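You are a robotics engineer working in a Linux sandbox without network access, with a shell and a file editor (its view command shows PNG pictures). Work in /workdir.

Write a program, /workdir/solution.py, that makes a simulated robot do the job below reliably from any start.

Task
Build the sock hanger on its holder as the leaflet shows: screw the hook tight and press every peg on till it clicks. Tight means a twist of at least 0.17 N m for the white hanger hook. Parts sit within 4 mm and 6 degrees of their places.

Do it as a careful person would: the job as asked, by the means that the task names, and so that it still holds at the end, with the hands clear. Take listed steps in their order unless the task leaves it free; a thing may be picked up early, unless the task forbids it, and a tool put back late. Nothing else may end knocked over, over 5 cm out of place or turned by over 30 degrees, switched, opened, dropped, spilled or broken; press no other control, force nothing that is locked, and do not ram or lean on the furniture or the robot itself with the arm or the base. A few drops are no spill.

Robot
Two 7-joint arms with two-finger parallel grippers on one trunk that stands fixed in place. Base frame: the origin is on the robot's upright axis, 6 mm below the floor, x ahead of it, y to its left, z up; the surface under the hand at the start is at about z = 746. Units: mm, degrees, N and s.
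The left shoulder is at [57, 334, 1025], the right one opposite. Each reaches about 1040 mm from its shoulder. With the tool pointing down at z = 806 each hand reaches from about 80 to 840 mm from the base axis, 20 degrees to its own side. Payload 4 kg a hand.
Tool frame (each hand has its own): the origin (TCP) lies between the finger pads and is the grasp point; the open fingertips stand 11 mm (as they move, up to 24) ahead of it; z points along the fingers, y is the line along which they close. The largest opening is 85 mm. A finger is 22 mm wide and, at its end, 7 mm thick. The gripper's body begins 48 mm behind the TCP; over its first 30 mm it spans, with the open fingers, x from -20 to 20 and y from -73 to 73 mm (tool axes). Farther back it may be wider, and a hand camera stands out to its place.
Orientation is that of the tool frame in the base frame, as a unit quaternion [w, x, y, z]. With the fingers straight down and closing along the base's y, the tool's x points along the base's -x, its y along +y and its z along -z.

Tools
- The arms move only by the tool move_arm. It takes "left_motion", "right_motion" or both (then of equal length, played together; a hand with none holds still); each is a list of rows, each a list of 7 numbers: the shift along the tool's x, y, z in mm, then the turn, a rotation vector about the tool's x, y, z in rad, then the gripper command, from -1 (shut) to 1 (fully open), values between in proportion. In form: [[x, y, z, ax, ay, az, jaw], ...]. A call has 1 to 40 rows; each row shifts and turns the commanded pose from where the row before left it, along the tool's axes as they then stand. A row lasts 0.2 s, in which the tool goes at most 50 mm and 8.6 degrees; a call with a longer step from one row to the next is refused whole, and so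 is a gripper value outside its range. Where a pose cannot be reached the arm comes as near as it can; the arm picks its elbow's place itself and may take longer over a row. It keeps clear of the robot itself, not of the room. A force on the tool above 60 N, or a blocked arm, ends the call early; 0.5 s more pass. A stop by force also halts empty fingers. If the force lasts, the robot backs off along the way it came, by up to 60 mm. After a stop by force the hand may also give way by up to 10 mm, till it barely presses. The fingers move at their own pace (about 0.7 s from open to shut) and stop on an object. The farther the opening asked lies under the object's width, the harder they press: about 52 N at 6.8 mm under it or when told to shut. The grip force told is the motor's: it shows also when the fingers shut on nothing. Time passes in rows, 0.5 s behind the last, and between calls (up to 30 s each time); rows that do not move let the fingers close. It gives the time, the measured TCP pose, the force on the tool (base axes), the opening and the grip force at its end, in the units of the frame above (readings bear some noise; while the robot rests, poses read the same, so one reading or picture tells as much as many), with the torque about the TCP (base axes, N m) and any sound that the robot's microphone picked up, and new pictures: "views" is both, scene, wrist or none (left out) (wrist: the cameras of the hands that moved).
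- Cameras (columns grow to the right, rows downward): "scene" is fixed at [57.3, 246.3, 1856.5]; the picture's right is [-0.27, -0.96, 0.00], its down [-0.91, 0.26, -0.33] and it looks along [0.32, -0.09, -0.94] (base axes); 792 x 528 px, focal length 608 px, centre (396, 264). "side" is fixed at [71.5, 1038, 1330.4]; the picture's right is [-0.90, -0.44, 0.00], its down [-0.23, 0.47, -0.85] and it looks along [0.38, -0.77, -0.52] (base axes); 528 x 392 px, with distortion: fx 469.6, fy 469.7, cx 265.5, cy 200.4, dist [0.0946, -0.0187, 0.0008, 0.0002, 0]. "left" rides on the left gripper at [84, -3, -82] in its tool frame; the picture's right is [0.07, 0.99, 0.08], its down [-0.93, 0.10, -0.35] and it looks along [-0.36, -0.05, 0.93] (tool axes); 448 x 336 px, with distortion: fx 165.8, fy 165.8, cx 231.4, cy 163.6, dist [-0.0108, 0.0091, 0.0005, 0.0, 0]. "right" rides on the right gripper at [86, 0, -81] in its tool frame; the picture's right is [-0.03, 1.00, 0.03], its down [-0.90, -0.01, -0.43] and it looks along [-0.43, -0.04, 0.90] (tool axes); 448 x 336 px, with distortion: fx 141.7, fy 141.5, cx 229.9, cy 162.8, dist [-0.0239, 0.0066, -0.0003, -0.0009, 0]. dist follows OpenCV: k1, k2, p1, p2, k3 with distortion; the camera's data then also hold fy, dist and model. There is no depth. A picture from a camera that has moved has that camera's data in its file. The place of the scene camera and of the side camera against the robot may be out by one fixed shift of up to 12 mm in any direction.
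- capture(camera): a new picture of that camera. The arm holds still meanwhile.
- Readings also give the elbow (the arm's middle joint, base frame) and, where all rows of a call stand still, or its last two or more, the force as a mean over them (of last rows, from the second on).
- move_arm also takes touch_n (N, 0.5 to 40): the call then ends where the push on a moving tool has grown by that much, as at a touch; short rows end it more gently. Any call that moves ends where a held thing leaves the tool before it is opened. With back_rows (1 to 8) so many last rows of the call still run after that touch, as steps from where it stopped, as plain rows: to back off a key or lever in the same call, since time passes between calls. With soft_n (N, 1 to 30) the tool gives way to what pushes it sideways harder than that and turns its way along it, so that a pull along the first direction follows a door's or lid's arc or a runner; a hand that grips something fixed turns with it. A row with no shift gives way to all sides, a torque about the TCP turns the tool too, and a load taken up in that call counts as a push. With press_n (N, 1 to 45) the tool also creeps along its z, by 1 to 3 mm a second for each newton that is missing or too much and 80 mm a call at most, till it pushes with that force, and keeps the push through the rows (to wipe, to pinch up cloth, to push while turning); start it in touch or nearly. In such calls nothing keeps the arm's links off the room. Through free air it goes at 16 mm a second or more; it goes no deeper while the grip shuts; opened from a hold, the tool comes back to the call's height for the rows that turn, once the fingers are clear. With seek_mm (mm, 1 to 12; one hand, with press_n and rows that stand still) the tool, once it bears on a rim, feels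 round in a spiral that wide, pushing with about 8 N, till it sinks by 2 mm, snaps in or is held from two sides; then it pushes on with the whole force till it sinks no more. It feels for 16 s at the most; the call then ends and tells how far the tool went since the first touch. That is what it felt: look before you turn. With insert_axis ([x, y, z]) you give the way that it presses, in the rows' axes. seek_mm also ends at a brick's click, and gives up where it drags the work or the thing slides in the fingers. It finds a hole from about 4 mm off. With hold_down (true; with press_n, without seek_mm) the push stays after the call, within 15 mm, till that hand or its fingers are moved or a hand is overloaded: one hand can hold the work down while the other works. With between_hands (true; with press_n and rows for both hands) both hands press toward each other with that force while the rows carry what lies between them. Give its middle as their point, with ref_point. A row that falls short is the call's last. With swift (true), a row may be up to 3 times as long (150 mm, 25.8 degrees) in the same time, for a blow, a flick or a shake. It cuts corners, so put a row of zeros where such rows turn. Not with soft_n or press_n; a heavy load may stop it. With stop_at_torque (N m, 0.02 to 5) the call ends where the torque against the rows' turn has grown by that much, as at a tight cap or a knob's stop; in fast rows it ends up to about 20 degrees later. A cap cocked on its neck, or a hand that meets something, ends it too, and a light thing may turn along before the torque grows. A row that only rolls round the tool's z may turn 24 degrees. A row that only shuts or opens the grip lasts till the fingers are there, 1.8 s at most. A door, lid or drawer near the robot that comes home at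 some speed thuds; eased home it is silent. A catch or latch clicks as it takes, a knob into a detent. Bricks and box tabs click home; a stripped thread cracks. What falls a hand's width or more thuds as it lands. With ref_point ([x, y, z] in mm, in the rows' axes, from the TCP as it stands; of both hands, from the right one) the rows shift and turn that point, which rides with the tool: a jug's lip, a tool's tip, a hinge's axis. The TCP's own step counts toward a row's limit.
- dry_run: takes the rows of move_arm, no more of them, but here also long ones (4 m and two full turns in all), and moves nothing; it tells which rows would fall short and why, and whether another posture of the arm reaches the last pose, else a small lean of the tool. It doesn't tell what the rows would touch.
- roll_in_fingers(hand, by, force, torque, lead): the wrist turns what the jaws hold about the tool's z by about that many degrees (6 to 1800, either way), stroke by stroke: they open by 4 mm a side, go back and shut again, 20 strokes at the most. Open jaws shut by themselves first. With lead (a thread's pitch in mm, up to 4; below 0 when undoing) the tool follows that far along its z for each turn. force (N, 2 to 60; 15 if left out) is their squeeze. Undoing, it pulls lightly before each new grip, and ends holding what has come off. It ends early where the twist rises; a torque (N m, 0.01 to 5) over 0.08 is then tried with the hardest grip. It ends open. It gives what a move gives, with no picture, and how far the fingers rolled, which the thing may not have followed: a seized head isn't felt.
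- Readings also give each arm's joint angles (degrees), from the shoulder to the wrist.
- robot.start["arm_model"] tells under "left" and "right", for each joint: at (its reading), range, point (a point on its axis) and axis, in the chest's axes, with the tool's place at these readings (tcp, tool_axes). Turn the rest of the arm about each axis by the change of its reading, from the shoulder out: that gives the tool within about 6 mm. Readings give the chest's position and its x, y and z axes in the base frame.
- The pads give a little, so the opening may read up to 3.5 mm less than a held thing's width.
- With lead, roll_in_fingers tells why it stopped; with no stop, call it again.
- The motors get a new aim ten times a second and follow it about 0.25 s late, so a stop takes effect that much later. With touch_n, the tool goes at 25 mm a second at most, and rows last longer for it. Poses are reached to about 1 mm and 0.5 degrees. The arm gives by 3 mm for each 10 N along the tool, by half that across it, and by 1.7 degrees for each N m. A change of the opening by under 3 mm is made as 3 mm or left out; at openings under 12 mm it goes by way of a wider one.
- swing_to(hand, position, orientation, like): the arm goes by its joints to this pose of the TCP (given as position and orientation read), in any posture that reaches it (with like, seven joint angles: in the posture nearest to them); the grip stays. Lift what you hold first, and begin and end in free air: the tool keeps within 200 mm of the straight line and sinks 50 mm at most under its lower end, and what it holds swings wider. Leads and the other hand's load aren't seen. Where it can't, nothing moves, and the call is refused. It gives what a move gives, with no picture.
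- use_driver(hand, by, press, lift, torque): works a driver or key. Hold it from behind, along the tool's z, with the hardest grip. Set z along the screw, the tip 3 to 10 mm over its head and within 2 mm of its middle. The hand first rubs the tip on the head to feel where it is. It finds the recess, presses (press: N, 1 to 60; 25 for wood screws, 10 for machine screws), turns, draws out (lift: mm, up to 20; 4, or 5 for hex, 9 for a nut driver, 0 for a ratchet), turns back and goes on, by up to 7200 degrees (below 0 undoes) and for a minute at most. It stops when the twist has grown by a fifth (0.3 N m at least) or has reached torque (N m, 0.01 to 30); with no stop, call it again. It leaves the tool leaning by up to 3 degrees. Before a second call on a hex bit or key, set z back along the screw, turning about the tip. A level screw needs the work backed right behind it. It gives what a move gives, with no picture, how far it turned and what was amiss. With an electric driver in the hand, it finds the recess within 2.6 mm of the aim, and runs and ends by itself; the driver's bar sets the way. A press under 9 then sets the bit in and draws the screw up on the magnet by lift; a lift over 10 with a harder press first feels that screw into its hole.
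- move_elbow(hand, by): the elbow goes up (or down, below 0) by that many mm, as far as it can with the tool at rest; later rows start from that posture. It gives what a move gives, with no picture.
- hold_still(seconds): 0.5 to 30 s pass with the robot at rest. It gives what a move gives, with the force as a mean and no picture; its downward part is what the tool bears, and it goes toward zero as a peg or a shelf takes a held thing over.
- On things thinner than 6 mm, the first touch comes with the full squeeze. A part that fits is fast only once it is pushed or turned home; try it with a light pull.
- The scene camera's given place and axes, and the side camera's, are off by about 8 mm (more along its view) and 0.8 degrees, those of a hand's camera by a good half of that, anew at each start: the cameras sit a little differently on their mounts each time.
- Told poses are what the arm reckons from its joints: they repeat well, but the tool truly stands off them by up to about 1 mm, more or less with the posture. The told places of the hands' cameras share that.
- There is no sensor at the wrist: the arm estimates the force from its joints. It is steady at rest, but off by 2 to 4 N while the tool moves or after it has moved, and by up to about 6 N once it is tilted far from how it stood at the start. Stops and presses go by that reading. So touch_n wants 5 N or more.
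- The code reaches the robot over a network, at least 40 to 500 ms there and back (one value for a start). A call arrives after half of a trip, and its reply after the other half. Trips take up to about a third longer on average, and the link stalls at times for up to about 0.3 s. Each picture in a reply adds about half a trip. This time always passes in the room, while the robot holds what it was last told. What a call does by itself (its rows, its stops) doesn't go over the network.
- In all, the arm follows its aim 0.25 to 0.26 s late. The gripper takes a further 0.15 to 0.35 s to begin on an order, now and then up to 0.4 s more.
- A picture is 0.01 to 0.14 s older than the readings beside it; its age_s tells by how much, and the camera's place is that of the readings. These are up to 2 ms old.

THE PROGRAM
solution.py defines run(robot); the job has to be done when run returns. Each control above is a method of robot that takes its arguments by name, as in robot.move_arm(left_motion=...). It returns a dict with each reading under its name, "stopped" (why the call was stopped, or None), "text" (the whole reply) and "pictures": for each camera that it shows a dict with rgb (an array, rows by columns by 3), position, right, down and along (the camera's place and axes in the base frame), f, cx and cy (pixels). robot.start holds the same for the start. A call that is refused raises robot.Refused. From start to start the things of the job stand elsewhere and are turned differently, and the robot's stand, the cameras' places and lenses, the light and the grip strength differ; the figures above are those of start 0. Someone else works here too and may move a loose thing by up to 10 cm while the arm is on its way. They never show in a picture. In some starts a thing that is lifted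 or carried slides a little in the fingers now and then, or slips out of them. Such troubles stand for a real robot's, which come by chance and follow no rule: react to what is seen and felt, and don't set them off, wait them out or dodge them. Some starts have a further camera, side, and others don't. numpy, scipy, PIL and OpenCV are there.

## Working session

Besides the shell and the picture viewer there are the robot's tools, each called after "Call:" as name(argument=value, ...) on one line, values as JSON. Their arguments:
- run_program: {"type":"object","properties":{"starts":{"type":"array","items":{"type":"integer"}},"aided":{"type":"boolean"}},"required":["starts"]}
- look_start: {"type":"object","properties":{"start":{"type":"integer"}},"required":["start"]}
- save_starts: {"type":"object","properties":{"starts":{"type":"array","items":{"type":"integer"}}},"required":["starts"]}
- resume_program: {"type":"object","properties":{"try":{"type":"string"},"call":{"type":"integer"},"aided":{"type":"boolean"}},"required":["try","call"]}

Start 0 reads:
clock: 0.0
left_position: [462.9, 284.7, 1111.9]
left_orientation: [0.001, 0.0, 1.0, -0.001]
left_ft_force: [0.0, 0.0, 0.0]
left_ft_torque: [0.0, 0.0, 0.0]
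left_finger_gap: 85.3
left_finger_force: 0.1
left_joint angles: [-40.5, 31.8, -82.6, 78.6, 31.7, 95.8, 142.8]
left_elbow: [217.1, 479.0, 1386.2]
right_position: [366.5, -85.2, 1178.1]
right_orientation: [0.0, 0.0, 1.0, 0.001]
right_ft_force: [0.0, 0.0, 0.0]
right_ft_torque: [0.0, 0.0, 0.0]
right_finger_gap: 85.3
right_finger_force: 0.0
right_joint angles: [40.2, 11.1, 2.5, 69.7, -0.6, 99.1, 142.1]
right_elbow: [125.1, -281.9, 1438.0]
chest position: [0.0, -0.1, 1024.9]
chest axes: [[1.0, -0.0005, 0.0], [0.0005, 1.0, 0.0], [0.0, 0.0, 1.0]]
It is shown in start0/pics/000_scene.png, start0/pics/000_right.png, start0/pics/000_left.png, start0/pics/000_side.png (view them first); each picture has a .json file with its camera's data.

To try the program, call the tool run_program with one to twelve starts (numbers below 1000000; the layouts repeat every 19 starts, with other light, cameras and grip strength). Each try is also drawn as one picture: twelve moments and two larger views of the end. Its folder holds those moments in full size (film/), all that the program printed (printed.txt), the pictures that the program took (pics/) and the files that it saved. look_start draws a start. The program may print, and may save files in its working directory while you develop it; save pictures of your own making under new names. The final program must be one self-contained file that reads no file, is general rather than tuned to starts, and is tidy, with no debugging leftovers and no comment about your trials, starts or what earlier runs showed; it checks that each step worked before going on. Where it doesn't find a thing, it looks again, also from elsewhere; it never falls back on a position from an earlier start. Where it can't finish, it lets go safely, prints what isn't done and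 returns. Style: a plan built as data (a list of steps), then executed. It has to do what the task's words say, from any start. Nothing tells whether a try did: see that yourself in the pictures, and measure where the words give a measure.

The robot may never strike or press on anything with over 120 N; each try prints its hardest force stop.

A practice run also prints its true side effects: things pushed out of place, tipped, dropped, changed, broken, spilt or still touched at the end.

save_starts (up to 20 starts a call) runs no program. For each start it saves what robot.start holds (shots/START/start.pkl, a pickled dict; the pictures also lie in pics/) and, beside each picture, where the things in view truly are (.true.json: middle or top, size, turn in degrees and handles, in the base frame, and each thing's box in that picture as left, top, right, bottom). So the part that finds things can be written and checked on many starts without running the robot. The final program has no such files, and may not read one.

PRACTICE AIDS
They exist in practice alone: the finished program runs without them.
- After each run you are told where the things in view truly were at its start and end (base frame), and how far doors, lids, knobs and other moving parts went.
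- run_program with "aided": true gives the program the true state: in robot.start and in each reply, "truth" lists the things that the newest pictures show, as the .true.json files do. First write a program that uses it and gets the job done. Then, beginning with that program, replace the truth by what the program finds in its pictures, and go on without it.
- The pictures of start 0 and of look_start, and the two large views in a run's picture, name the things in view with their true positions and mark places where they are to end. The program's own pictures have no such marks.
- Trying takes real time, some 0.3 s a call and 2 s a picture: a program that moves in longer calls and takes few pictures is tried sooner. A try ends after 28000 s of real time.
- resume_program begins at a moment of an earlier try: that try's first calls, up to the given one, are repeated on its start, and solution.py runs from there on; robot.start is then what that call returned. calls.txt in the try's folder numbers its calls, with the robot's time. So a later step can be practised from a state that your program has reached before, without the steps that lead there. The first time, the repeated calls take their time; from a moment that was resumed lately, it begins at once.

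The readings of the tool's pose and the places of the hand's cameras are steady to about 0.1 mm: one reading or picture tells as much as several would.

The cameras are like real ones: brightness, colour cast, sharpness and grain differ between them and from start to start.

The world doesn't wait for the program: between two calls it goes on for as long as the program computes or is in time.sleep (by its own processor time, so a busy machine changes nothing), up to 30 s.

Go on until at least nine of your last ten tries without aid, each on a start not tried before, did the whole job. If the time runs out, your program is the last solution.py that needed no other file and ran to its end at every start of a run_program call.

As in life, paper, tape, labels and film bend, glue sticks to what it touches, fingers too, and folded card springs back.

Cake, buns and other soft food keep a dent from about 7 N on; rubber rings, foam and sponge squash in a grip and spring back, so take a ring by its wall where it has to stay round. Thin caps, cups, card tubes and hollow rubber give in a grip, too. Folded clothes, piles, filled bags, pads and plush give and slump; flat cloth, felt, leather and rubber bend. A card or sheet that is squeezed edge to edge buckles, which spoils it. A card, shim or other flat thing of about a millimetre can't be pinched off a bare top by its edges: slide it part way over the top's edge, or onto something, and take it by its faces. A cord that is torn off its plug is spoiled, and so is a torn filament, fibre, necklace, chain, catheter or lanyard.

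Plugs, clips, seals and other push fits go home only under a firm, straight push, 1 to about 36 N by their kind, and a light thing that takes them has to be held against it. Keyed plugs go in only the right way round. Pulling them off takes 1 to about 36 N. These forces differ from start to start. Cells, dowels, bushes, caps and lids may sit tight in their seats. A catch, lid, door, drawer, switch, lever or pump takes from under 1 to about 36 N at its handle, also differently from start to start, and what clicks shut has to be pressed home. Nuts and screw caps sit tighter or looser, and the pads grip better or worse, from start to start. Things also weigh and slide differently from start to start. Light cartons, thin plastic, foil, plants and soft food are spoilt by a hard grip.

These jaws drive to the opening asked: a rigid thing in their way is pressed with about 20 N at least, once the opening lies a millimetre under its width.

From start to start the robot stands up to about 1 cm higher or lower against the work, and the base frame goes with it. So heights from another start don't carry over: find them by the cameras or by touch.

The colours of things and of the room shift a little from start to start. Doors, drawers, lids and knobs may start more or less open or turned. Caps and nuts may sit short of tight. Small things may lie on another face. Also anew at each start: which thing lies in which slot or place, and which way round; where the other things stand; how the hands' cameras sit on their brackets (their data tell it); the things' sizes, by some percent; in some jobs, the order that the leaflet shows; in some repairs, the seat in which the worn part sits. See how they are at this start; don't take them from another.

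```bash
cd /workdir; ls -laR . | head -50; cat start0/pics/*.json; nproc; free -g; python3 -V; python3 -c "import cv2, scipy, numpy; print(cv2.__version__, scipy.__version__, numpy.__version__)"
```

```text
.:
total 16
drwxr-xr-x  4 agent agent 4096 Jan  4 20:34 .
drwxr-xr-x 22 root  root  4096 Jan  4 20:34 ..
drwxr-xr-x  2 agent agent 4096 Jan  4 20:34 pics
drwxr-xr-x  3 agent agent 4096 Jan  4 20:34 start0

./pics:
total 8
drwxr-xr-x 2 agent agent 4096 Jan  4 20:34 .
drwxr-xr-x 4 agent agent 4096 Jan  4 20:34 ..

./start0:
total 12
drwxr-xr-x 3 agent agent 4096 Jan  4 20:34 .
drwxr-xr-x 4 agent agent 4096 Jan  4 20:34 ..
drwxr-xr-x 2 agent agent 4096 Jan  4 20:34 pics

./start0/pics:
total 1436
drwxr-xr-x 2 agent agent   4096 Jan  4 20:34 .
drwxr-xr-x 3 agent agent   4096 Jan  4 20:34 ..
-rw-r--r-- 1 agent agent    273 Jan  1  1970 000_left.json
-rw-r--r-- 1 agent agent 248384 Jan  1  1970 000_left.png
-rw-r--r-- 1 agent agent    278 Jan  1  1970 000_right.json
-rw-r--r-- 1 agent agent 251857 Jan  1  1970 000_right.png
-rw-r--r-- 1 agent agent    194 Jan  1  1970 000_scene.json
-rw-r--r-- 1 agent agent 604344 Jan  1  1970 000_scene.png
-rw-r--r-- 1 agent agent    271 Jan  1  1970 000_side.json
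-rw-r--r-- 1 agent agent 335781 Jan  1  1970 000_side.png
{"position": [379.8, 282.9, 1194.1], "right": [-0.0717, 0.9941, -0.0815], "down": [0.9303, 0.0961, 0.3539], "along": [0.3596, -0.0504, -0.9317], "f": 165.8, "cx": 231.4, "cy": 163.6, "fy": 165.8, "dist": [-0.0108, 0.0091, 0.0005, 0.0, 0], "model": "radial", "age_s": 0.101}{"position": [279.6, -86.6, 1258.2], "right": [0.0297, 0.9993, -0.0248], "down": [0.9024, -0.0161, 0.4307], "along": [0.4299, -0.0351, -0.9022], "f": 141.7, "cx": 229.9, "cy": 162.8, "fy": 141.5, "dist": [-0.0239, 0.0066, -0.0003, -0.0009, 0], "model": "radial", "age_s": 0.097}{"position": [57.3, 246.3, 1856.5], "right": [-0.2728, -0.9621, 0.0], "down": [-0.908, 0.2575, -0.3306], "along": [0.318, -0.0902, -0.9438], "f": 607.7, "cx": 396.0, "cy": 264.0, "age_s": 0.093}{"position": [71.5, 1038.0, 1330.4], "right": [-0.898, -0.44, 0.0], "down": [-0.2288, 0.4669, -0.8542], "along": [0.3759, -0.7671, -0.5199], "f": 469.6, "cx": 265.5, "cy": 200.4, "fy": 469.7, "dist": [0.0946, -0.0187, 0.0008, 0.0002, 0], "model": "radial", "age_s": 0.11}2
               total        used        free      shared  buff/cache   available
Mem:               3           0           3           0           0           3
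Swap:              0           0           0
Python 3.13.15
4.12.0 1.16.1 2.3.5
```

View /workdir/start0/pics/000_scene.png

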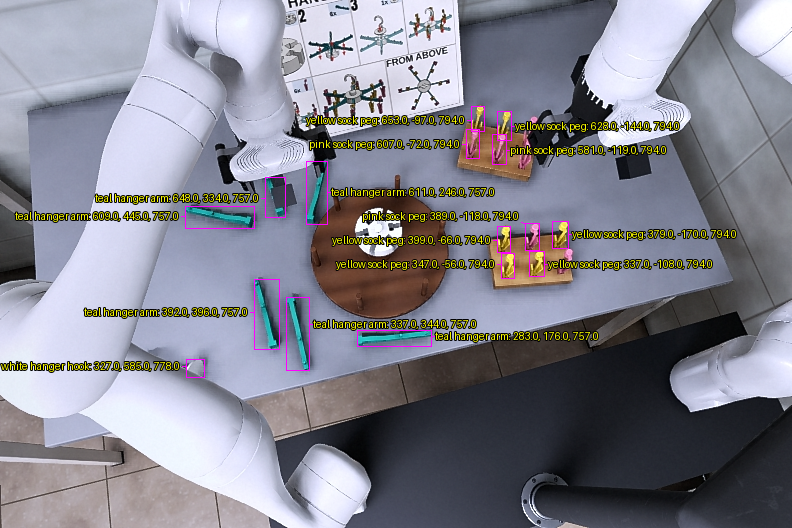

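View /workdir/start0/pics/000_right.png

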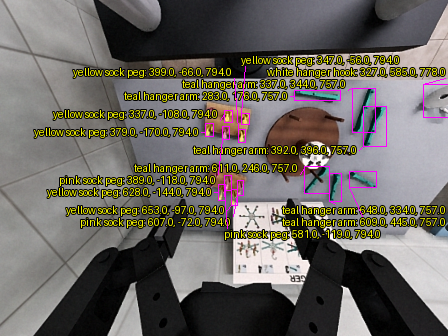

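View /workdir/start0/pics/000_left.png

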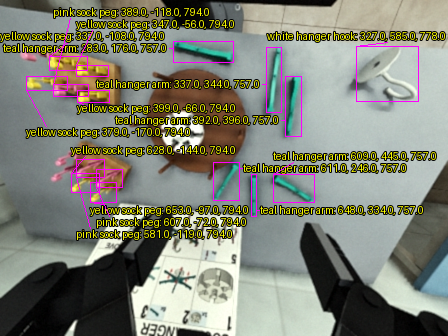

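View /workdir/start0/pics/000_side.png

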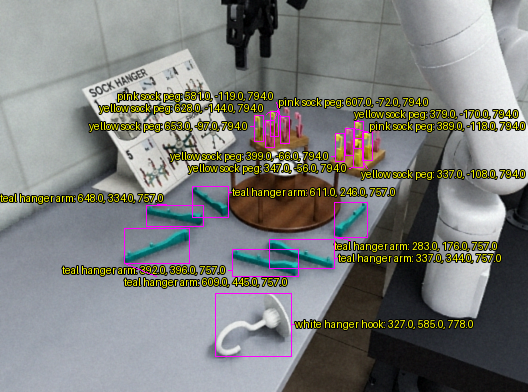

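Call:
save_starts(starts=[0,1,2,3,4,5,6,7,8,9,10,11,12,13,14,15,16,17,18])

```text
shots/0: start.pkl, pics/000_scene.true.json, pics/000_right.true.json, pics/000_left.true.json, pics/000_side.true.json
shots/1: start.pkl, pics/000_scene.true.json, pics/000_right.true.json, pics/000_left.true.json, pics/000_side.true.json
shots/2: start.pkl, pics/000_scene.true.json, pics/000_right.true.json, pics/000_left.true.json, pics/000_side.true.json
shots/3: start.pkl, pics/000_scene.true.json, pics/000_right.true.json, pics/000_left.true.json, pics/000_side.true.json
shots/4: start.pkl, pics/000_scene.true.json, pics/000_right.true.json, pics/000_left.true.json, pics/000_side.true.json
shots/5: start.pkl, pics/000_scene.true.json, pics/000_right.true.json, pics/000_left.true.json, pics/000_side.true.json
shots/6: start.pkl, pics/000_scene.true.json, pics/000_right.true.json, pics/000_left.true.json, pics/000_side.true.json
shots/7: start.pkl, pics/000_scene.true.json, pics/000_right.true.json, pics/000_left.true.json, pics/000_side.true.json
shots/8: start.pkl, pics/000_scene.true.json, pics/000_right.true.json, pics/000_left.true.json, pics/000_side.true.json
shots/9: start.pkl, pics/000_scene.true.json, pics/000_right.true.json, pics/000_left.true.json, pics/000_side.true.json
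shots/10: start.pkl, pics/000_scene.true.json, pics/000_right.true.json, pics/000_left.true.json, pics/000_side.true.json
shots/11: start.pkl, pics/000_scene.true.json, pics/000_right.true.json, pics/000_left.true.json, pics/000_side.true.json
shots/12: start.pkl, pics/000_scene.true.json, pics/000_right.true.json, pics/000_left.true.json, pics/000_side.true.json
shots/13: start.pkl, pics/000_scene.true.json, pics/000_right.true.json, pics/000_left.true.json, pics/000_side.true.json
shots/14: start.pkl, pics/000_scene.true.json, pics/000_right.true.json, pics/000_left.true.json, pics/000_side.true.json
shots/15: start.pkl, pics/000_scene.true.json, pics/000_right.true.json, pics/000_left.true.json, pics/000_side.true.json
shots/16: start.pkl, pics/000_scene.true.json, pics/000_right.true.json, pics/000_left.true.json, pics/000_side.true.json
shots/17: start.pkl, pics/000_scene.true.json, pics/000_right.true.json, pics/000_left.true.json, pics/000_side.true.json
shots/18: start.pkl, pics/000_scene.true.json, pics/000_right.true.json, pics/000_left.true.json, pics/000_side.true.json
```

```bash
cd /workdir; ls shots/0 shots/0/pics; cat shots/0/pics/000_scene.true.json; echo; python3 -c "
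import pickle
d=pickle.load(open('shots/0/start.pkl','rb'))
for k,v in d.items():
    if k=='pictures':
        for c,p in v.items(): print(c,{kk:(vv if kk!='rgb' else vv.shape) for kk,vv in p.items()})
    else: print(k,':',v)
"
```

```text
shots/0:
pics
start.pkl

shots/0/pics:
000_left.json
000_left.png
000_left.true.json
000_right.json
000_right.png
000_right.true.json
000_scene.json
000_scene.png
000_scene.true.json
000_side.json
000_side.png
000_side.true.json
{"time_s": 0.0, "things": [{"name": "teal hanger arm", "centre": [283.0, 176.0, 757.0], "size": [135.0, 15.0, 22.0], "yaw": -99.0, "tilt": 0, "foot_top_z": [746.0, 768.0], "box": [357, 330, 431, 346]}, {"name": "teal hanger arm", "centre": [337.0, 344.0, 757.0], "size": [135.0, 15.0, 22.0], "yaw": 180.0, "tilt": 0, "foot_top_z": [746.0, 768.0], "box": [286, 297, 309, 370]}, {"name": "teal hanger arm", "centre": [392.0, 396.0, 757.0], "size": [135.0, 15.0, 22.0], "yaw": 3.0, "tilt": 0, "foot_top_z": [746.0, 768.0], "box": [254, 279, 279, 349]}, {"name": "teal hanger arm", "centre": [648.0, 334.0, 757.0], "size": [135.0, 15.0, 22.0], "yaw": 7.0, "tilt": 0, "foot_top_z": [746.0, 768.0], "box": [265, 177, 285, 217]}, {"name": "teal hanger arm", "centre": [611.0, 246.0, 757.0], "size": [135.0, 15.0, 22.0], "yaw": -25.0, "tilt": 0, "foot_top_z": [746.0, 768.0], "box": [306, 161, 327, 224]}, {"name": "teal hanger arm", "centre": [609.0, 445.0, 757.0], "size": [135.0, 15.0, 22.0], "yaw": 62.0, "tilt": 0, "foot_top_z": [746.0, 768.0], "box": [185, 206, 254, 228]}, {"name": "white hanger hook", "centre": [327.0, 585.0, 778.0], "size": [74.0, 74.0, 111.0], "yaw": 58.0, "tilt": 94, "foot_top_z": [738.0, 819.0], "box": [186, 359, 204, 377]}, {"name": "yellow sock peg", "centre": [653.0, -97.0, 794.0], "size": [21.0, 24.0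, 89.0], "yaw": -119.0, "tilt": 0, "foot_top_z": [750.0, 839.0], "box": [471, 106, 484, 131]}, {"name": "yellow sock peg", "centre": [399.0, -66.0, 794.0], "size": [21.0, 24.0, 89.0], "yaw": -101.0, "tilt": 0, "foot_top_z": [750.0, 839.0], "box": [497, 226, 510, 252]}, {"name": "yellow sock peg", "centre": [337.0, -108.0, 794.0], "size": [21.0, 24.0, 89.0], "yaw": -101.0, "tilt": 0, "foot_top_z": [750.0, 839.0], "box": [529, 251, 544, 276]}, {"name": "yellow sock peg", "centre": [379.0, -170.0, 794.0], "size": [21.0, 24.0, 89.0], "yaw": -101.0, "tilt": 0, "foot_top_z": [750.0, 839.0], "box": [552, 221, 568, 248]}, {"name": "yellow sock peg", "centre": [628.0, -144.0, 794.0], "size": [21.0, 24.0, 89.0], "yaw": -119.0, "tilt": 0, "foot_top_z": [750.0, 839.0], "box": [497, 111, 511, 140]}, {"name": "yellow sock peg", "centre": [347.0, -56.0, 794.0], "size": [21.0, 24.0, 89.0], "yaw": -101.0, "tilt": 0, "foot_top_z": [750.0, 839.0], "box": [501, 253, 514, 278]}, {"name": "pink sock peg", "centre": [607.0, -72.0, 794.0], "size": [21.0, 24.0, 89.0], "yaw": -119.0, "tilt": 0, "foot_top_z": [750.0, 839.0], "box": [466, 129, 479, 158]}, {"name": "pink sock peg", "centre": [389.0, -118.0, 794.0], "size": [21.0, 24.0, 89.0], "yaw": -101.0, "tilt": 0, "foot_top_z": [750.0, 839.0], "box": [525, 223, 539, 250]}, {"name": "pink sock peg", "centre": [581.0, -119.0, 794.0], "size": [21.0, 24.0, 89.0], "yaw": -119.0, "tilt": 0, "foot_top_z": [750.0, 839.0], "box": [492, 134, 506, 164]}]}
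stopped : None
text : clock: 0.0
left_position: [462.9, 284.7, 1111.9]
left_orientation: [0.001, 0.0, 1.0, -0.001]
left_ft_force: [0.0, 0.0, 0.0]
left_ft_torque: [0.0, 0.0, 0.0]
left_finger_gap: 85.3
left_finger_force: 0.1
left_joint angles: [-40.5, 31.8, -82.6, 78.6, 31.7, 95.8, 142.8]
left_elbow: [217.1, 479.0, 1386.2]
right_position: [366.5, -85.2, 1178.1]
right_orientation: [0.0, 0.0, 1.0, 0.001]
right_ft_force: [0.0, 0.0, 0.0]
right_ft_torque: [0.0, 0.0, 0.0]
right_finger_gap: 85.3
right_finger_force: 0.0
right_joint angles: [40.2, 11.1, 2.5, 69.7, -0.6, 99.1, 142.1]
right_elbow: [125.1, -281.9, 1438.0]
chest position: [0.0, -0.1, 1024.9]
chest axes: [[1.0, -0.0005, 0.0], [0.0005, 1.0, 0.0], [0.0, 0.0, 1.0]]
clock : 0.0
left_position : [462.9, 284.7, 1111.9]
left_orientation : [0.001, 0.0, 1.0, -0.001]
left_ft_force : [0.0, 0.0, 0.0]
left_ft_torque : [0.0, 0.0, 0.0]
left_finger_gap : 85.3
left_finger_force : 0.1
left_joint angles : [-40.5, 31.8, -82.6, 78.6, 31.7, 95.8, 142.8]
left_elbow : [217.1, 479.0, 1386.2]
right_position : [366.5, -85.2, 1178.1]
right_orientation : [0.0, 0.0, 1.0, 0.001]
right_ft_force : [0.0, 0.0, 0.0]
right_ft_torque : [0.0, 0.0, 0.0]
right_finger_gap : 85.3
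right_finger_force : 0.0
right_joint angles : [40.2, 11.1, 2.5, 69.7, -0.6, 99.1, 142.1]
right_elbow : [125.1, -281.9, 1438.0]
chest position : [0.0, -0.1, 1024.9]
chest axes : [[1.0, -0.0005, 0.0], [0.0005, 1.0, 0.0], [0.0, 0.0, 1.0]]
scene {'position': array([  57.3,  246.3, 1856.5]), 'right': array([-0.2728, -0.9621,  0.    ]), 'down': array([-0.908 ,  0.2575, -0.3306]), 'along': array([ 0.318 , -0.0902, -0.9438]), 'f': 607.7, 'cx': 396.0, 'cy': 264.0, 'age_s': 0.093, 'rgb': (528, 792, 3)}
right {'position': array([ 279.6,  -86.6, 1258.2]), 'right': array([ 0.0297,  0.9993, -0.0248]), 'down': array([ 0.9024, -0.0161,  0.4307]), 'along': array([ 0.4299, -0.0351, -0.9022]), 'f': 141.7, 'cx': 229.9, 'cy': 162.8, 'fy': 141.5, 'dist': array([-0.0239,  0.0066, -0.0003, -0.0009,  0.    ]), 'model': 'radial', 'age_s': 0.097, 'rgb': (336, 448, 3)}
left {'position': array([ 379.8,  282.9, 1194.1]), 'right': array([-0.0717,  0.9941, -0.0815]), 'down': array([0.9303, 0.0961, 0.3539]), 'along': array([ 0.3596, -0.0504, -0.9317]), 'f': 165.8, 'cx': 231.4, 'cy': 163.6, 'fy': 165.8, 'dist': array([-0.0108,  0.0091,  0.0005,  0.    ,  0.    ]), 'model': 'radial', 'age_s': 0.101, 'rgb': (336, 448, 3)}
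side {'position': array([  71.5, 1038. , 1330.4]), 'right': array([-0.898, -0.44 ,  0.   ]), 'down': array([-0.2288,  0.4669, -0.8542]), 'along': array([ 0.3759, -0.7671, -0.5199]), 'f': 469.6, 'cx': 265.5, 'cy': 200.4, 'fy': 469.7, 'dist': array([ 0.0946, -0.0187,  0.0008,  0.0002,  0.    ]), 'model': 'radial', 'age_s': 0.11, 'rgb': (392, 528, 3)}
arm_model : {'left': {'at': [-40.55, 31.77, -82.63, 78.57, 31.66, 95.75, 142.76], 'range': [[-175.0, 175.0], [-126.0, 126.0], [-175.0, 175.0], [2.0, 145.0], [-175.0, 175.0], [-117.0, 117.0], [-175.0, 175.0]], 'point': [[60.0, 330.0, -128.4], [56.5, 334.1, 0.0], [136.5, 410.9, 178.9], [217.2, 478.9, 361.0], [378.8, 349.4, 385.7], [462.6, 285.6, 396.5], [462.8, 285.2, 229.0]], 'axis': [[0.0, 0.0, -1.0], [-0.6501, 0.7598, 0.0], [0.4001, 0.3423, 0.8501], [0.5572, 0.6456, -0.5222], [0.7925, -0.6013, 0.1023], [0.6045, 0.7966, -0.0001], [0.0016, -0.0013, -1.0]], 'slides': [False, False, False, False, False, False, False], 'tcp': [463.0, 285.0, 87.0], 'tool_axes': [[-1.0, -0.0009, -0.0016], [-0.0009, 1.0, -0.0013], [0.0016, -0.0013, -1.0]]}, 'right': {'at': [40.24, 11.12, 2.47, 69.71, -0.55, 99.12, 142.12], 'range': [[-175.0, 175.0], [-126.0, 126.0], [-175.0, 175.0], [2.0, 145.0], [-175.0, 175.0], [-117.0, 117.0], [-175.0, 175.0]], 'point': [[60.0, -330.0, -128.4], [63.5, -334.1, 0.0], [98.6, -312.8, 206.4], [125.6, -281.5, 412.8], [284.1, -150.1, 446.0], [366.5, -85.7, 462.9], [366.4, -85.3, 295.5]], 'axis': [[0.0, 0.0, 1.0], [-0.646, 0.7633, 0.0], [-0.1472, -0.1246, -0.9812], [-0.6131, 0.7899, -0.0083], [-0.779, -0.6064, -0.1596], [-0.6144, 0.789, 0.0012], [-0.0002, -0.0016, 1.0]], 'slides': [False, False, False, False, False, False, False], 'tcp': [366.4, -85.1, 153.4], 'tool_axes': [[-1.0, -0.0005, -0.0002], [-0.0005, 1.0, 0.0016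], [0.0002, 0.0016, -1.0]]}}
```

View /workdir/shots/0/pics/000_scene.png

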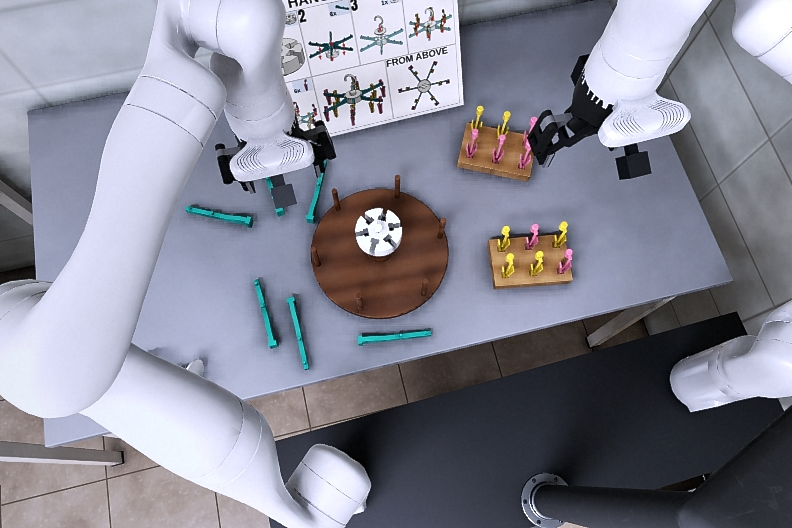

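```bash
cd /workdir; mkdir -p tmp; cat > mont.py <<'E'
import sys, cv2, numpy as np
def mont(files, out, cols=3, scale=1.0, label=True):
    ims=[cv2.imread(f) if isinstance(f,str) else f for f in files]
    ims=[cv2.resize(i,None,fx=scale,fy=scale,interpolation=cv2.INTER_CUBIC if scale>1 else cv2.INTER_AREA) for i in ims]
    h=max(i.shape[0] for i in ims); w=max(i.shape[1] for i in ims)
    rows=(len(ims)+cols-1)//cols
    M=np.zeros((rows*h,cols*w,3),np.uint8)
    for k,i in enumerate(ims):
        if label and isinstance(files[k],str): cv2.putText(i,files[k][-28:],(3,12),0,0.4,(0,0,255),1)
        M[k//cols*h:k//cols*h+i.shape[0],k%cols*w:k%cols*w+i.shape[1]]=i
    cv2.imwrite(out,M)
if __name__=='__main__':
    mont(sys.argv[4:],sys.argv[1],int(sys.argv[2]),float(sys.argv[3]))
E
python3 mont.py tmp/m1.png 3 0.75 shots/{1,2,3,4,5,6,7,8,9}/pics/000_scene.png
python3 mont.py tmp/m2.png 3 0.75 shots/{10,11,12,13,14,15,16,17,18}/pics/000_scene.png
python3 - <<'E'
import json,glob,pickle
for s in range(19):
    d=pickle.load(open(f'shots/{s}/start.pkl','rb'))
    th={}
    for f in glob.glob(f'shots/{s}/pics/*.true.json'):
        for t in json.load(open(f))['things']:
            th[(t['name'],tuple(t.get('centre',t.get('top'))))]=t
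    print('==',s,d['left_position'],d['right_position'],list(d['pictures']),d['pictures']['scene']['position'],[round(d['pictures'][c]['f']) for c in d['pictures']], d['chest position'])
    seen=set()
    for k,t in sorted(th.items()):
        if 'peg' in t['name'] and t['name'] in seen: continue
        seen.add(t['name'])
        if s<4 or 'hook' in t['name'] or t['tilt']!=0: print('   ',{a:b for a,b in t.items() if a!='box'})
E
```

```text
== 0 [462.9, 284.7, 1111.9] [366.5, -85.2, 1178.1] ['scene', 'right', 'left', 'side'] [  57.3  246.3 1856.5] [608, 142, 166, 470] [0.0, -0.1, 1024.9]
    {'name': 'pink sock peg', 'centre': [389.0, -118.0, 794.0], 'size': [21.0, 24.0, 89.0], 'yaw': -101.0, 'tilt': 0, 'foot_top_z': [750.0, 839.0]}
    {'name': 'teal hanger arm', 'centre': [283.0, 176.0, 757.0], 'size': [135.0, 15.0, 22.0], 'yaw': -99.0, 'tilt': 0, 'foot_top_z': [746.0, 768.0]}
    {'name': 'teal hanger arm', 'centre': [337.0, 344.0, 757.0], 'size': [135.0, 15.0, 22.0], 'yaw': 180.0, 'tilt': 0, 'foot_top_z': [746.0, 768.0]}
    {'name': 'teal hanger arm', 'centre': [392.0, 396.0, 757.0], 'size': [135.0, 15.0, 22.0], 'yaw': 3.0, 'tilt': 0, 'foot_top_z': [746.0, 768.0]}
    {'name': 'teal hanger arm', 'centre': [609.0, 445.0, 757.0], 'size': [135.0, 15.0, 22.0], 'yaw': 62.0, 'tilt': 0, 'foot_top_z': [746.0, 768.0]}
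    {'name': 'teal hanger arm', 'centre': [611.0, 246.0, 757.0], 'size': [135.0, 15.0, 22.0], 'yaw': -25.0, 'tilt': 0, 'foot_top_z': [746.0, 768.0]}
    {'name': 'teal hanger arm', 'centre': [648.0, 334.0, 757.0], 'size': [135.0, 15.0, 22.0], 'yaw': 7.0, 'tilt': 0, 'foot_top_z': [746.0, 768.0]}
    {'name': 'white hanger hook', 'centre': [327.0, 585.0, 778.0], 'size': [74.0, 74.0, 111.0], 'yaw': 58.0, 'tilt': 94, 'foot_top_z': [738.0, 819.0]}
    {'name': 'yellow sock peg', 'centre': [337.0, -108.0, 794.0], 'size': [21.0, 24.0, 89.0], 'yaw': -101.0, 'tilt': 0, 'foot_top_z': [750.0, 839.0]}
== 1 [414.9, 198.7, 1153.9] [415.3, -198.2, 1078.5] ['scene', 'right', 'left', 'side'] [ 650.   -12.4 1902.2] [641, 163, 214, 482] [-0.2, 0.1, 1024.9]
    {'name': 'pink sock peg', 'centre': [534.0, -269.0, 797.0], 'size': [21.0, 23.0, 86.0], 'yaw': -90.0, 'tilt': 0, 'foot_top_z': [754.0, 839.0]}
    {'name': 'teal hanger arm', 'centre': [434.0, 351.0, 761.0], 'size': [130.0, 14.0, 22.0], 'yaw': 96.0, 'tilt': 0, 'foot_top_z': [750.0, 772.0]}
    {'name': 'teal hanger arm', 'centre': [469.0, -156.0, 761.0], 'size': [130.0, 14.0, 22.0], 'yaw': -52.0, 'tilt': 0, 'foot_top_z': [750.0, 772.0]}
    {'name': 'teal hanger arm', 'centre': [485.0, 271.0, 761.0], 'size': [130.0, 14.0, 22.0], 'yaw': 25.0, 'tilt': 0, 'foot_top_z': [750.0, 772.0]}
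    {'name': 'teal hanger arm', 'centre': [502.0, 502.0, 761.0], 'size': [130.0, 14.0, 22.0], 'yaw': 145.0, 'tilt': 0, 'foot_top_z': [750.0, 772.0]}
    {'name': 'teal hanger arm', 'centre': [552.0, 155.0, 761.0], 'size': [130.0, 14.0, 22.0], 'yaw': 10.0, 'tilt': 0, 'foot_top_z': [750.0, 772.0]}
    {'name': 'teal hanger arm', 'centre': [709.0, 191.0, 761.0], 'size': [130.0, 14.0, 22.0], 'yaw': -4.0, 'tilt': 0, 'foot_top_z': [750.0, 772.0]}
    {'name': 'white hanger hook', 'centre': [703.0, -226.0, 781.0], 'size': [71.0, 71.0, 107.0], 'yaw': -95.0, 'tilt': 94, 'foot_top_z': [742.0, 821.0]}
    {'name': 'yellow sock peg', 'centre': [483.0, -270.0, 797.0], 'size': [21.0, 23.0, 86.0], 'yaw': -89.0, 'tilt': 0, 'foot_top_z': [754.0, 839.0]}
== 2 [407.1, 214.1, 1144.8] [433.2, -154.6, 1119.1] ['scene', 'right', 'left', 'side'] [ -47.3  -99.4 2135.3] [725, 134, 169, 418] [0.0, 0.0, 1024.8]
    {'name': 'pink sock peg', 'centre': [295.0, -316.0, 785.0], 'size': [20.0, 23.0, 85.0], 'yaw': -97.0, 'tilt': 0, 'foot_top_z': [742.0, 827.0]}
    {'name': 'teal hanger arm', 'centre': [276.0, -18.0, 749.0], 'size': [129.0, 14.0, 21.0], 'yaw': -100.0, 'tilt': 0, 'foot_top_z': [738.0, 760.0]}
    {'name': 'teal hanger arm', 'centre': [346.0, 400.0, 749.0], 'size': [129.0, 14.0, 21.0], 'yaw': 84.0, 'tilt': 0, 'foot_top_z': [738.0, 760.0]}
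    {'name': 'teal hanger arm', 'centre': [372.0, 187.0, 749.0], 'size': [129.0, 14.0, 21.0], 'yaw': 177.0, 'tilt': 0, 'foot_top_z': [738.0, 760.0]}
    {'name': 'teal hanger arm', 'centre': [406.0, 327.0, 749.0], 'size': [129.0, 14.0, 21.0], 'yaw': -94.0, 'tilt': 0, 'foot_top_z': [738.0, 760.0]}
    {'name': 'teal hanger arm', 'centre': [523.0, 203.0, 749.0], 'size': [129.0, 14.0, 21.0], 'yaw': -25.0, 'tilt': 0, 'foot_top_z': [738.0, 760.0]}
    {'name': 'teal hanger arm', 'centre': [573.0, 314.0, 749.0], 'size': [129.0, 14.0, 21.0], 'yaw': -33.0, 'tilt': 0, 'foot_top_z': [738.0, 760.0]}
    {'name': 'white hanger hook', 'centre': [544.0, 406.0, 769.0], 'size': [70.0, 70.0, 106.0], 'yaw': -12.0, 'tilt': 94, 'foot_top_z': [730.0, 808.0]}
    {'name': 'yellow sock peg', 'centre': [300.0, -266.0, 785.0], 'size': [20.0, 23.0, 85.0], 'yaw': -96.0, 'tilt': 0, 'foot_top_z': [742.0, 827.0]}
== 3 [419.0, 412.1, 1104.9] [376.2, 0.5, 1083.0] ['scene', 'right', 'left', 'side'] [  21.1  391.1 2182.2] [633, 136, 173, 421] [0.1, -0.1, 1024.6]
    {'name': 'pink sock peg', 'centre': [243.0, 578.0, 784.0], 'size': [20.0, 23.0, 83.0], 'yaw': -139.0, 'tilt': 0, 'foot_top_z': [742.0, 825.0]}
    {'name': 'teal hanger arm', 'centre': [262.0, 401.0, 749.0], 'size': [127.0, 14.0, 21.0], 'yaw': 133.0, 'tilt': 0, 'foot_top_z': [738.0, 759.0]}
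    {'name': 'teal hanger arm', 'centre': [311.0, 13.0, 749.0], 'size': [127.0, 14.0, 21.0], 'yaw': -64.0, 'tilt': 0, 'foot_top_z': [738.0, 759.0]}
    {'name': 'teal hanger arm', 'centre': [396.0, 347.0, 749.0], 'size': [127.0, 14.0, 21.0], 'yaw': 71.0, 'tilt': 0, 'foot_top_z': [738.0, 759.0]}
    {'name': 'teal hanger arm', 'centre': [516.0, 259.0, 749.0], 'size': [127.0, 14.0, 21.0], 'yaw': -45.0, 'tilt': 0, 'foot_top_z': [738.0, 759.0]}
    {'name': 'teal hanger arm', 'centre': [555.0, 489.0, 749.0], 'size': [127.0, 14.0, 21.0], 'yaw': -24.0, 'tilt': 0, 'foot_top_z': [738.0, 759.0]}
    {'name': 'teal hanger arm', 'centre': [605.0, 331.0, 749.0], 'size': [127.0, 14.0, 21.0], 'yaw': 97.0, 'tilt': 0, 'foot_top_z': [738.0, 759.0]}
    {'name': 'white hanger hook', 'centre': [574.0, -44.0, 769.0], 'size': [69.0, 69.0, 104.0], 'yaw': 83.0, 'tilt': 94, 'foot_top_z': [730.0, 807.0]}
    {'name': 'yellow sock peg', 'centre': [286.0, -117.0, 784.0], 'size': [20.0, 23.0, 83.0], 'yaw': -59.0, 'tilt': 0, 'foot_top_z': [742.0, 825.0]}
== 4 [395.8, 233.6, 1157.8] [374.3, -35.8, 1104.5] ['scene', 'right', 'left', 'side'] [ 715.2   60.  1824. ] [611, 144, 163, 407] [0.1, -0.0, 1024.9]
    {'name': 'white hanger hook', 'centre': [455.0, 598.0, 769.0], 'size': [74.0, 74.0, 112.0], 'yaw': 36.0, 'tilt': 94, 'foot_top_z': [728.0, 810.0]}
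== 5 [459.7, 9.0, 1172.7] [446.1, -440.3, 1132.0] ['scene', 'right', 'left', 'side'] [ 585.    49.4 1852.3] [525, 175, 167, 466] [0.1, 0.2, 1025.0]
    {'name': 'white hanger hook', 'centre': [535.0, 288.0, 768.0], 'size': [70.0, 70.0, 105.0], 'yaw': -56.0, 'tilt': 94, 'foot_top_z': [729.0, 806.0]}
== 6 [539.6, 61.1, 1125.4] [376.6, -264.7, 1161.2] ['scene', 'right', 'left', 'side'] [  85.3  -71.7 1822. ] [662, 158, 186, 443] [-0.1, -0.0, 1024.7]
    {'name': 'white hanger hook', 'centre': [414.0, 416.0, 776.0], 'size': [72.0, 72.0, 108.0], 'yaw': -152.0, 'tilt': 94, 'foot_top_z': [736.0, 816.0]}
== 7 [490.0, 234.9, 1067.5] [436.8, -142.1, 1104.6] ['scene', 'right', 'left', 'side'] [  73.9   29.6 1768.1] [577, 146, 175, 426] [-0.1, 0.1, 1024.7]
    {'name': 'white hanger hook', 'centre': [359.0, 223.0, 771.0], 'size': [70.0, 70.0, 106.0], 'yaw': -14.0, 'tilt': 94, 'foot_top_z': [732.0, 810.0]}
== 8 [433.9, 151.3, 1103.4] [388.8, -246.4, 1114.5] ['scene', 'right', 'left', 'side'] [ 587.4  300.1 1862.8] [467, 177, 185, 410] [-0.0, 0.0, 1024.8]
    {'name': 'white hanger hook', 'centre': [629.0, 437.0, 770.0], 'size': [69.0, 69.0, 104.0], 'yaw': 70.0, 'tilt': 94, 'foot_top_z': [731.0, 808.0]}
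== 9 [457.4, 43.1, 1155.8] [417.3, -472.2, 1085.8] ['scene', 'right', 'left', 'side'] [  67.1  -75.1 1849. ] [725, 166, 143, 387] [0.1, 0.2, 1024.8]
    {'name': 'white hanger hook', 'centre': [362.0, 270.0, 768.0], 'size': [74.0, 74.0, 112.0], 'yaw': -14.0, 'tilt': 94, 'foot_top_z': [727.0, 809.0]}
== 10 [440.4, 134.3, 1138.0] [465.4, -280.4, 1091.1] ['scene', 'right', 'left', 'side'] [ 174.2   15.5 1834.3] [637, 154, 160, 520] [-0.1, -0.2, 1024.8]
    {'name': 'white hanger hook', 'centre': [515.0, 440.0, 777.0], 'size': [73.0, 73.0, 110.0], 'yaw': 69.0, 'tilt': 94, 'foot_top_z': [736.0, 817.0]}
== 11 [414.1, 199.3, 1089.1] [437.9, -140.4, 1131.6] ['scene', 'right', 'left', 'side'] [ 603.5  229.4 1873.9] [444, 171, 171, 413] [-0.0, 0.0, 1024.8]
    {'name': 'white hanger hook', 'centre': [537.0, 423.0, 794.0], 'size': [73.0, 73.0, 110.0], 'yaw': -52.0, 'tilt': 0, 'foot_top_z': [738.0, 849.0]}
== 12 [450.7, 596.1, 1094.9] [374.8, 34.6, 1068.0] ['scene', 'right', 'left', 'side'] [ 280.2 -125.1 1808.9] [437, 156, 178, 458] [0.0, 0.1, 1024.9]
    {'name': 'white hanger hook', 'centre': [615.0, -150.0, 760.0], 'size': [67.0, 67.0, 101.0], 'yaw': -111.0, 'tilt': 94, 'foot_top_z': [723.0, 797.0]}
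== 13 [435.9, 146.9, 1117.3] [418.8, -188.0, 1078.6] ['scene', 'right', 'left', 'side'] [ 759.7  184.7 1842.3] [492, 178, 191, 458] [0.1, 0.1, 1024.9]
    {'name': 'white hanger hook', 'centre': [665.0, -378.0, 777.0], 'size': [68.0, 68.0, 103.0], 'yaw': -108.0, 'tilt': 94, 'foot_top_z': [739.0, 815.0]}
== 14 [420.3, 186.7, 1110.8] [429.9, -164.0, 1126.9] ['scene', 'right', 'left', 'side'] [ 430.  -315.1 1836.7] [529, 148, 152, 401] [0.1, -0.0, 1024.8]
    {'name': 'white hanger hook', 'centre': [549.0, -333.0, 782.0], 'size': [76.0, 76.0, 114.0], 'yaw': 116.0, 'tilt': 94, 'foot_top_z': [740.0, 824.0]}
== 15 [484.4, 388.8, 1104.5] [371.8, -56.6, 1164.8] ['scene', 'right', 'left', 'side'] [ 543.8   29.2 1841.5] [591, 170, 241, 535] [-0.2, 0.0, 1024.8]
    {'name': 'white hanger hook', 'centre': [527.0, -219.0, 779.0], 'size': [75.0, 75.0, 112.0], 'yaw': -96.0, 'tilt': 94, 'foot_top_z': [738.0, 821.0]}
== 16 [443.6, 124.1, 1127.5] [414.0, -199.9, 1144.7] ['scene', 'right', 'left', 'side'] [ 174.4    4.8 1807.5] [641, 148, 173, 439] [0.0, 0.0, 1024.6]
    {'name': 'white hanger hook', 'centre': [363.0, -239.0, 763.0], 'size': [73.0, 73.0, 110.0], 'yaw': -70.0, 'tilt': 94, 'foot_top_z': [723.0, 804.0]}
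== 17 [348.7, 141.0, 1182.7] [473.0, -267.7, 1084.2] ['scene', 'right', 'left', 'side'] [ 533.3  305.6 1812.3] [502, 158, 161, 462] [-0.1, 0.2, 1024.6]
    {'name': 'white hanger hook', 'centre': [331.0, -95.0, 779.0], 'size': [73.0, 73.0, 110.0], 'yaw': 100.0, 'tilt': 94, 'foot_top_z': [739.0, 820.0]}
== 18 [391.8, 241.5, 1168.1] [452.1, -85.6, 1091.1] ['scene', 'right', 'left', 'side'] [ 581.6 -135.7 1824.6] [507, 152, 190, 525] [0.0, 0.0, 1024.9]
    {'name': 'white hanger hook', 'centre': [571.0, -232.0, 763.0], 'size': [72.0, 72.0, 109.0], 'yaw': 79.0, 'tilt': 94, 'foot_top_z': [723.0, 803.0]}
```

View /workdir/tmp/m1.png

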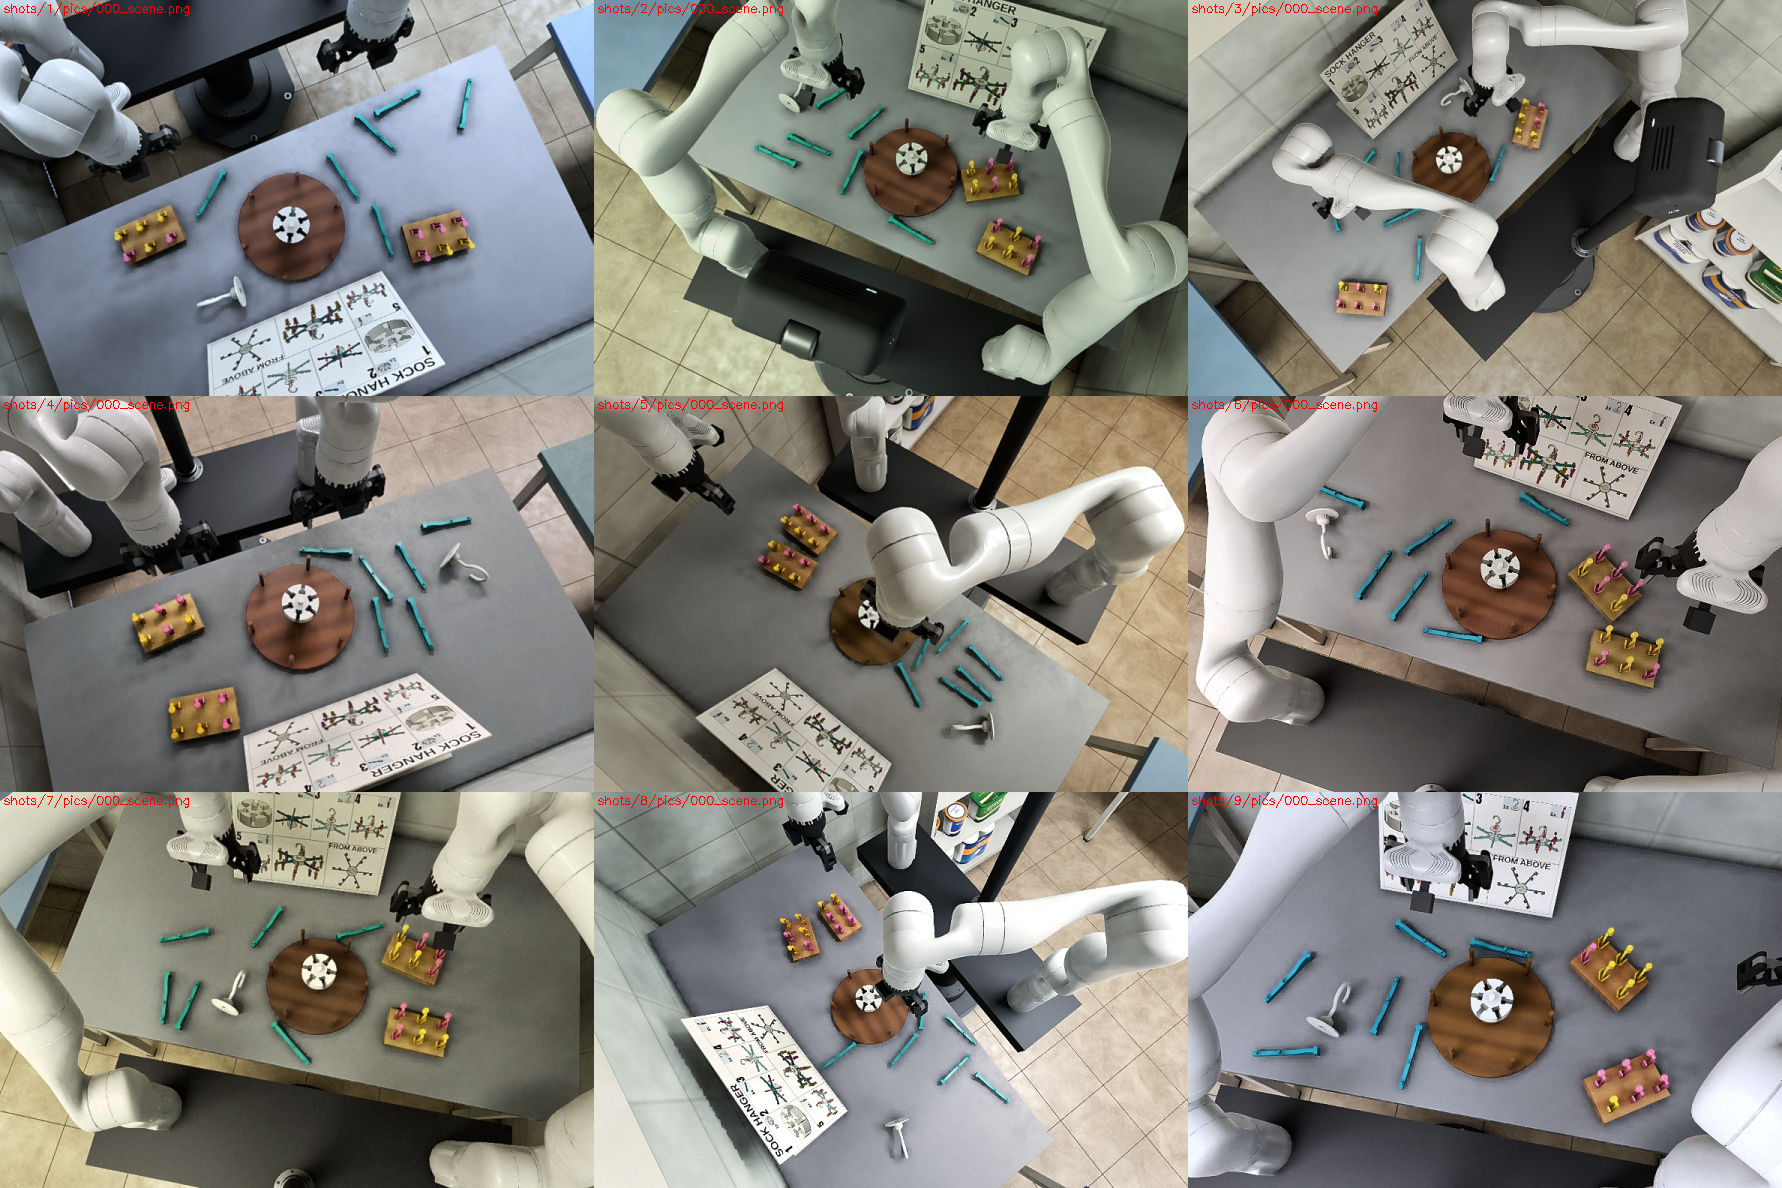

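```bash
cd /workdir; python3 - <<'E'
import cv2
from mont import mont
a=cv2.imread('shots/3/pics/000_scene.png')[0:200,150:400]
b=cv2.imread('shots/7/pics/000_scene.png')[0:160,290:540]
c=cv2.imread('shots/0/pics/000_side.png')[30:230,70:320]
d=cv2.imread('shots/0/pics/000_side.png')[170:370,130:380]
mont([a,b,c,d],'tmp/a.png',2,3.2)
E
```

```text
(no output)
```

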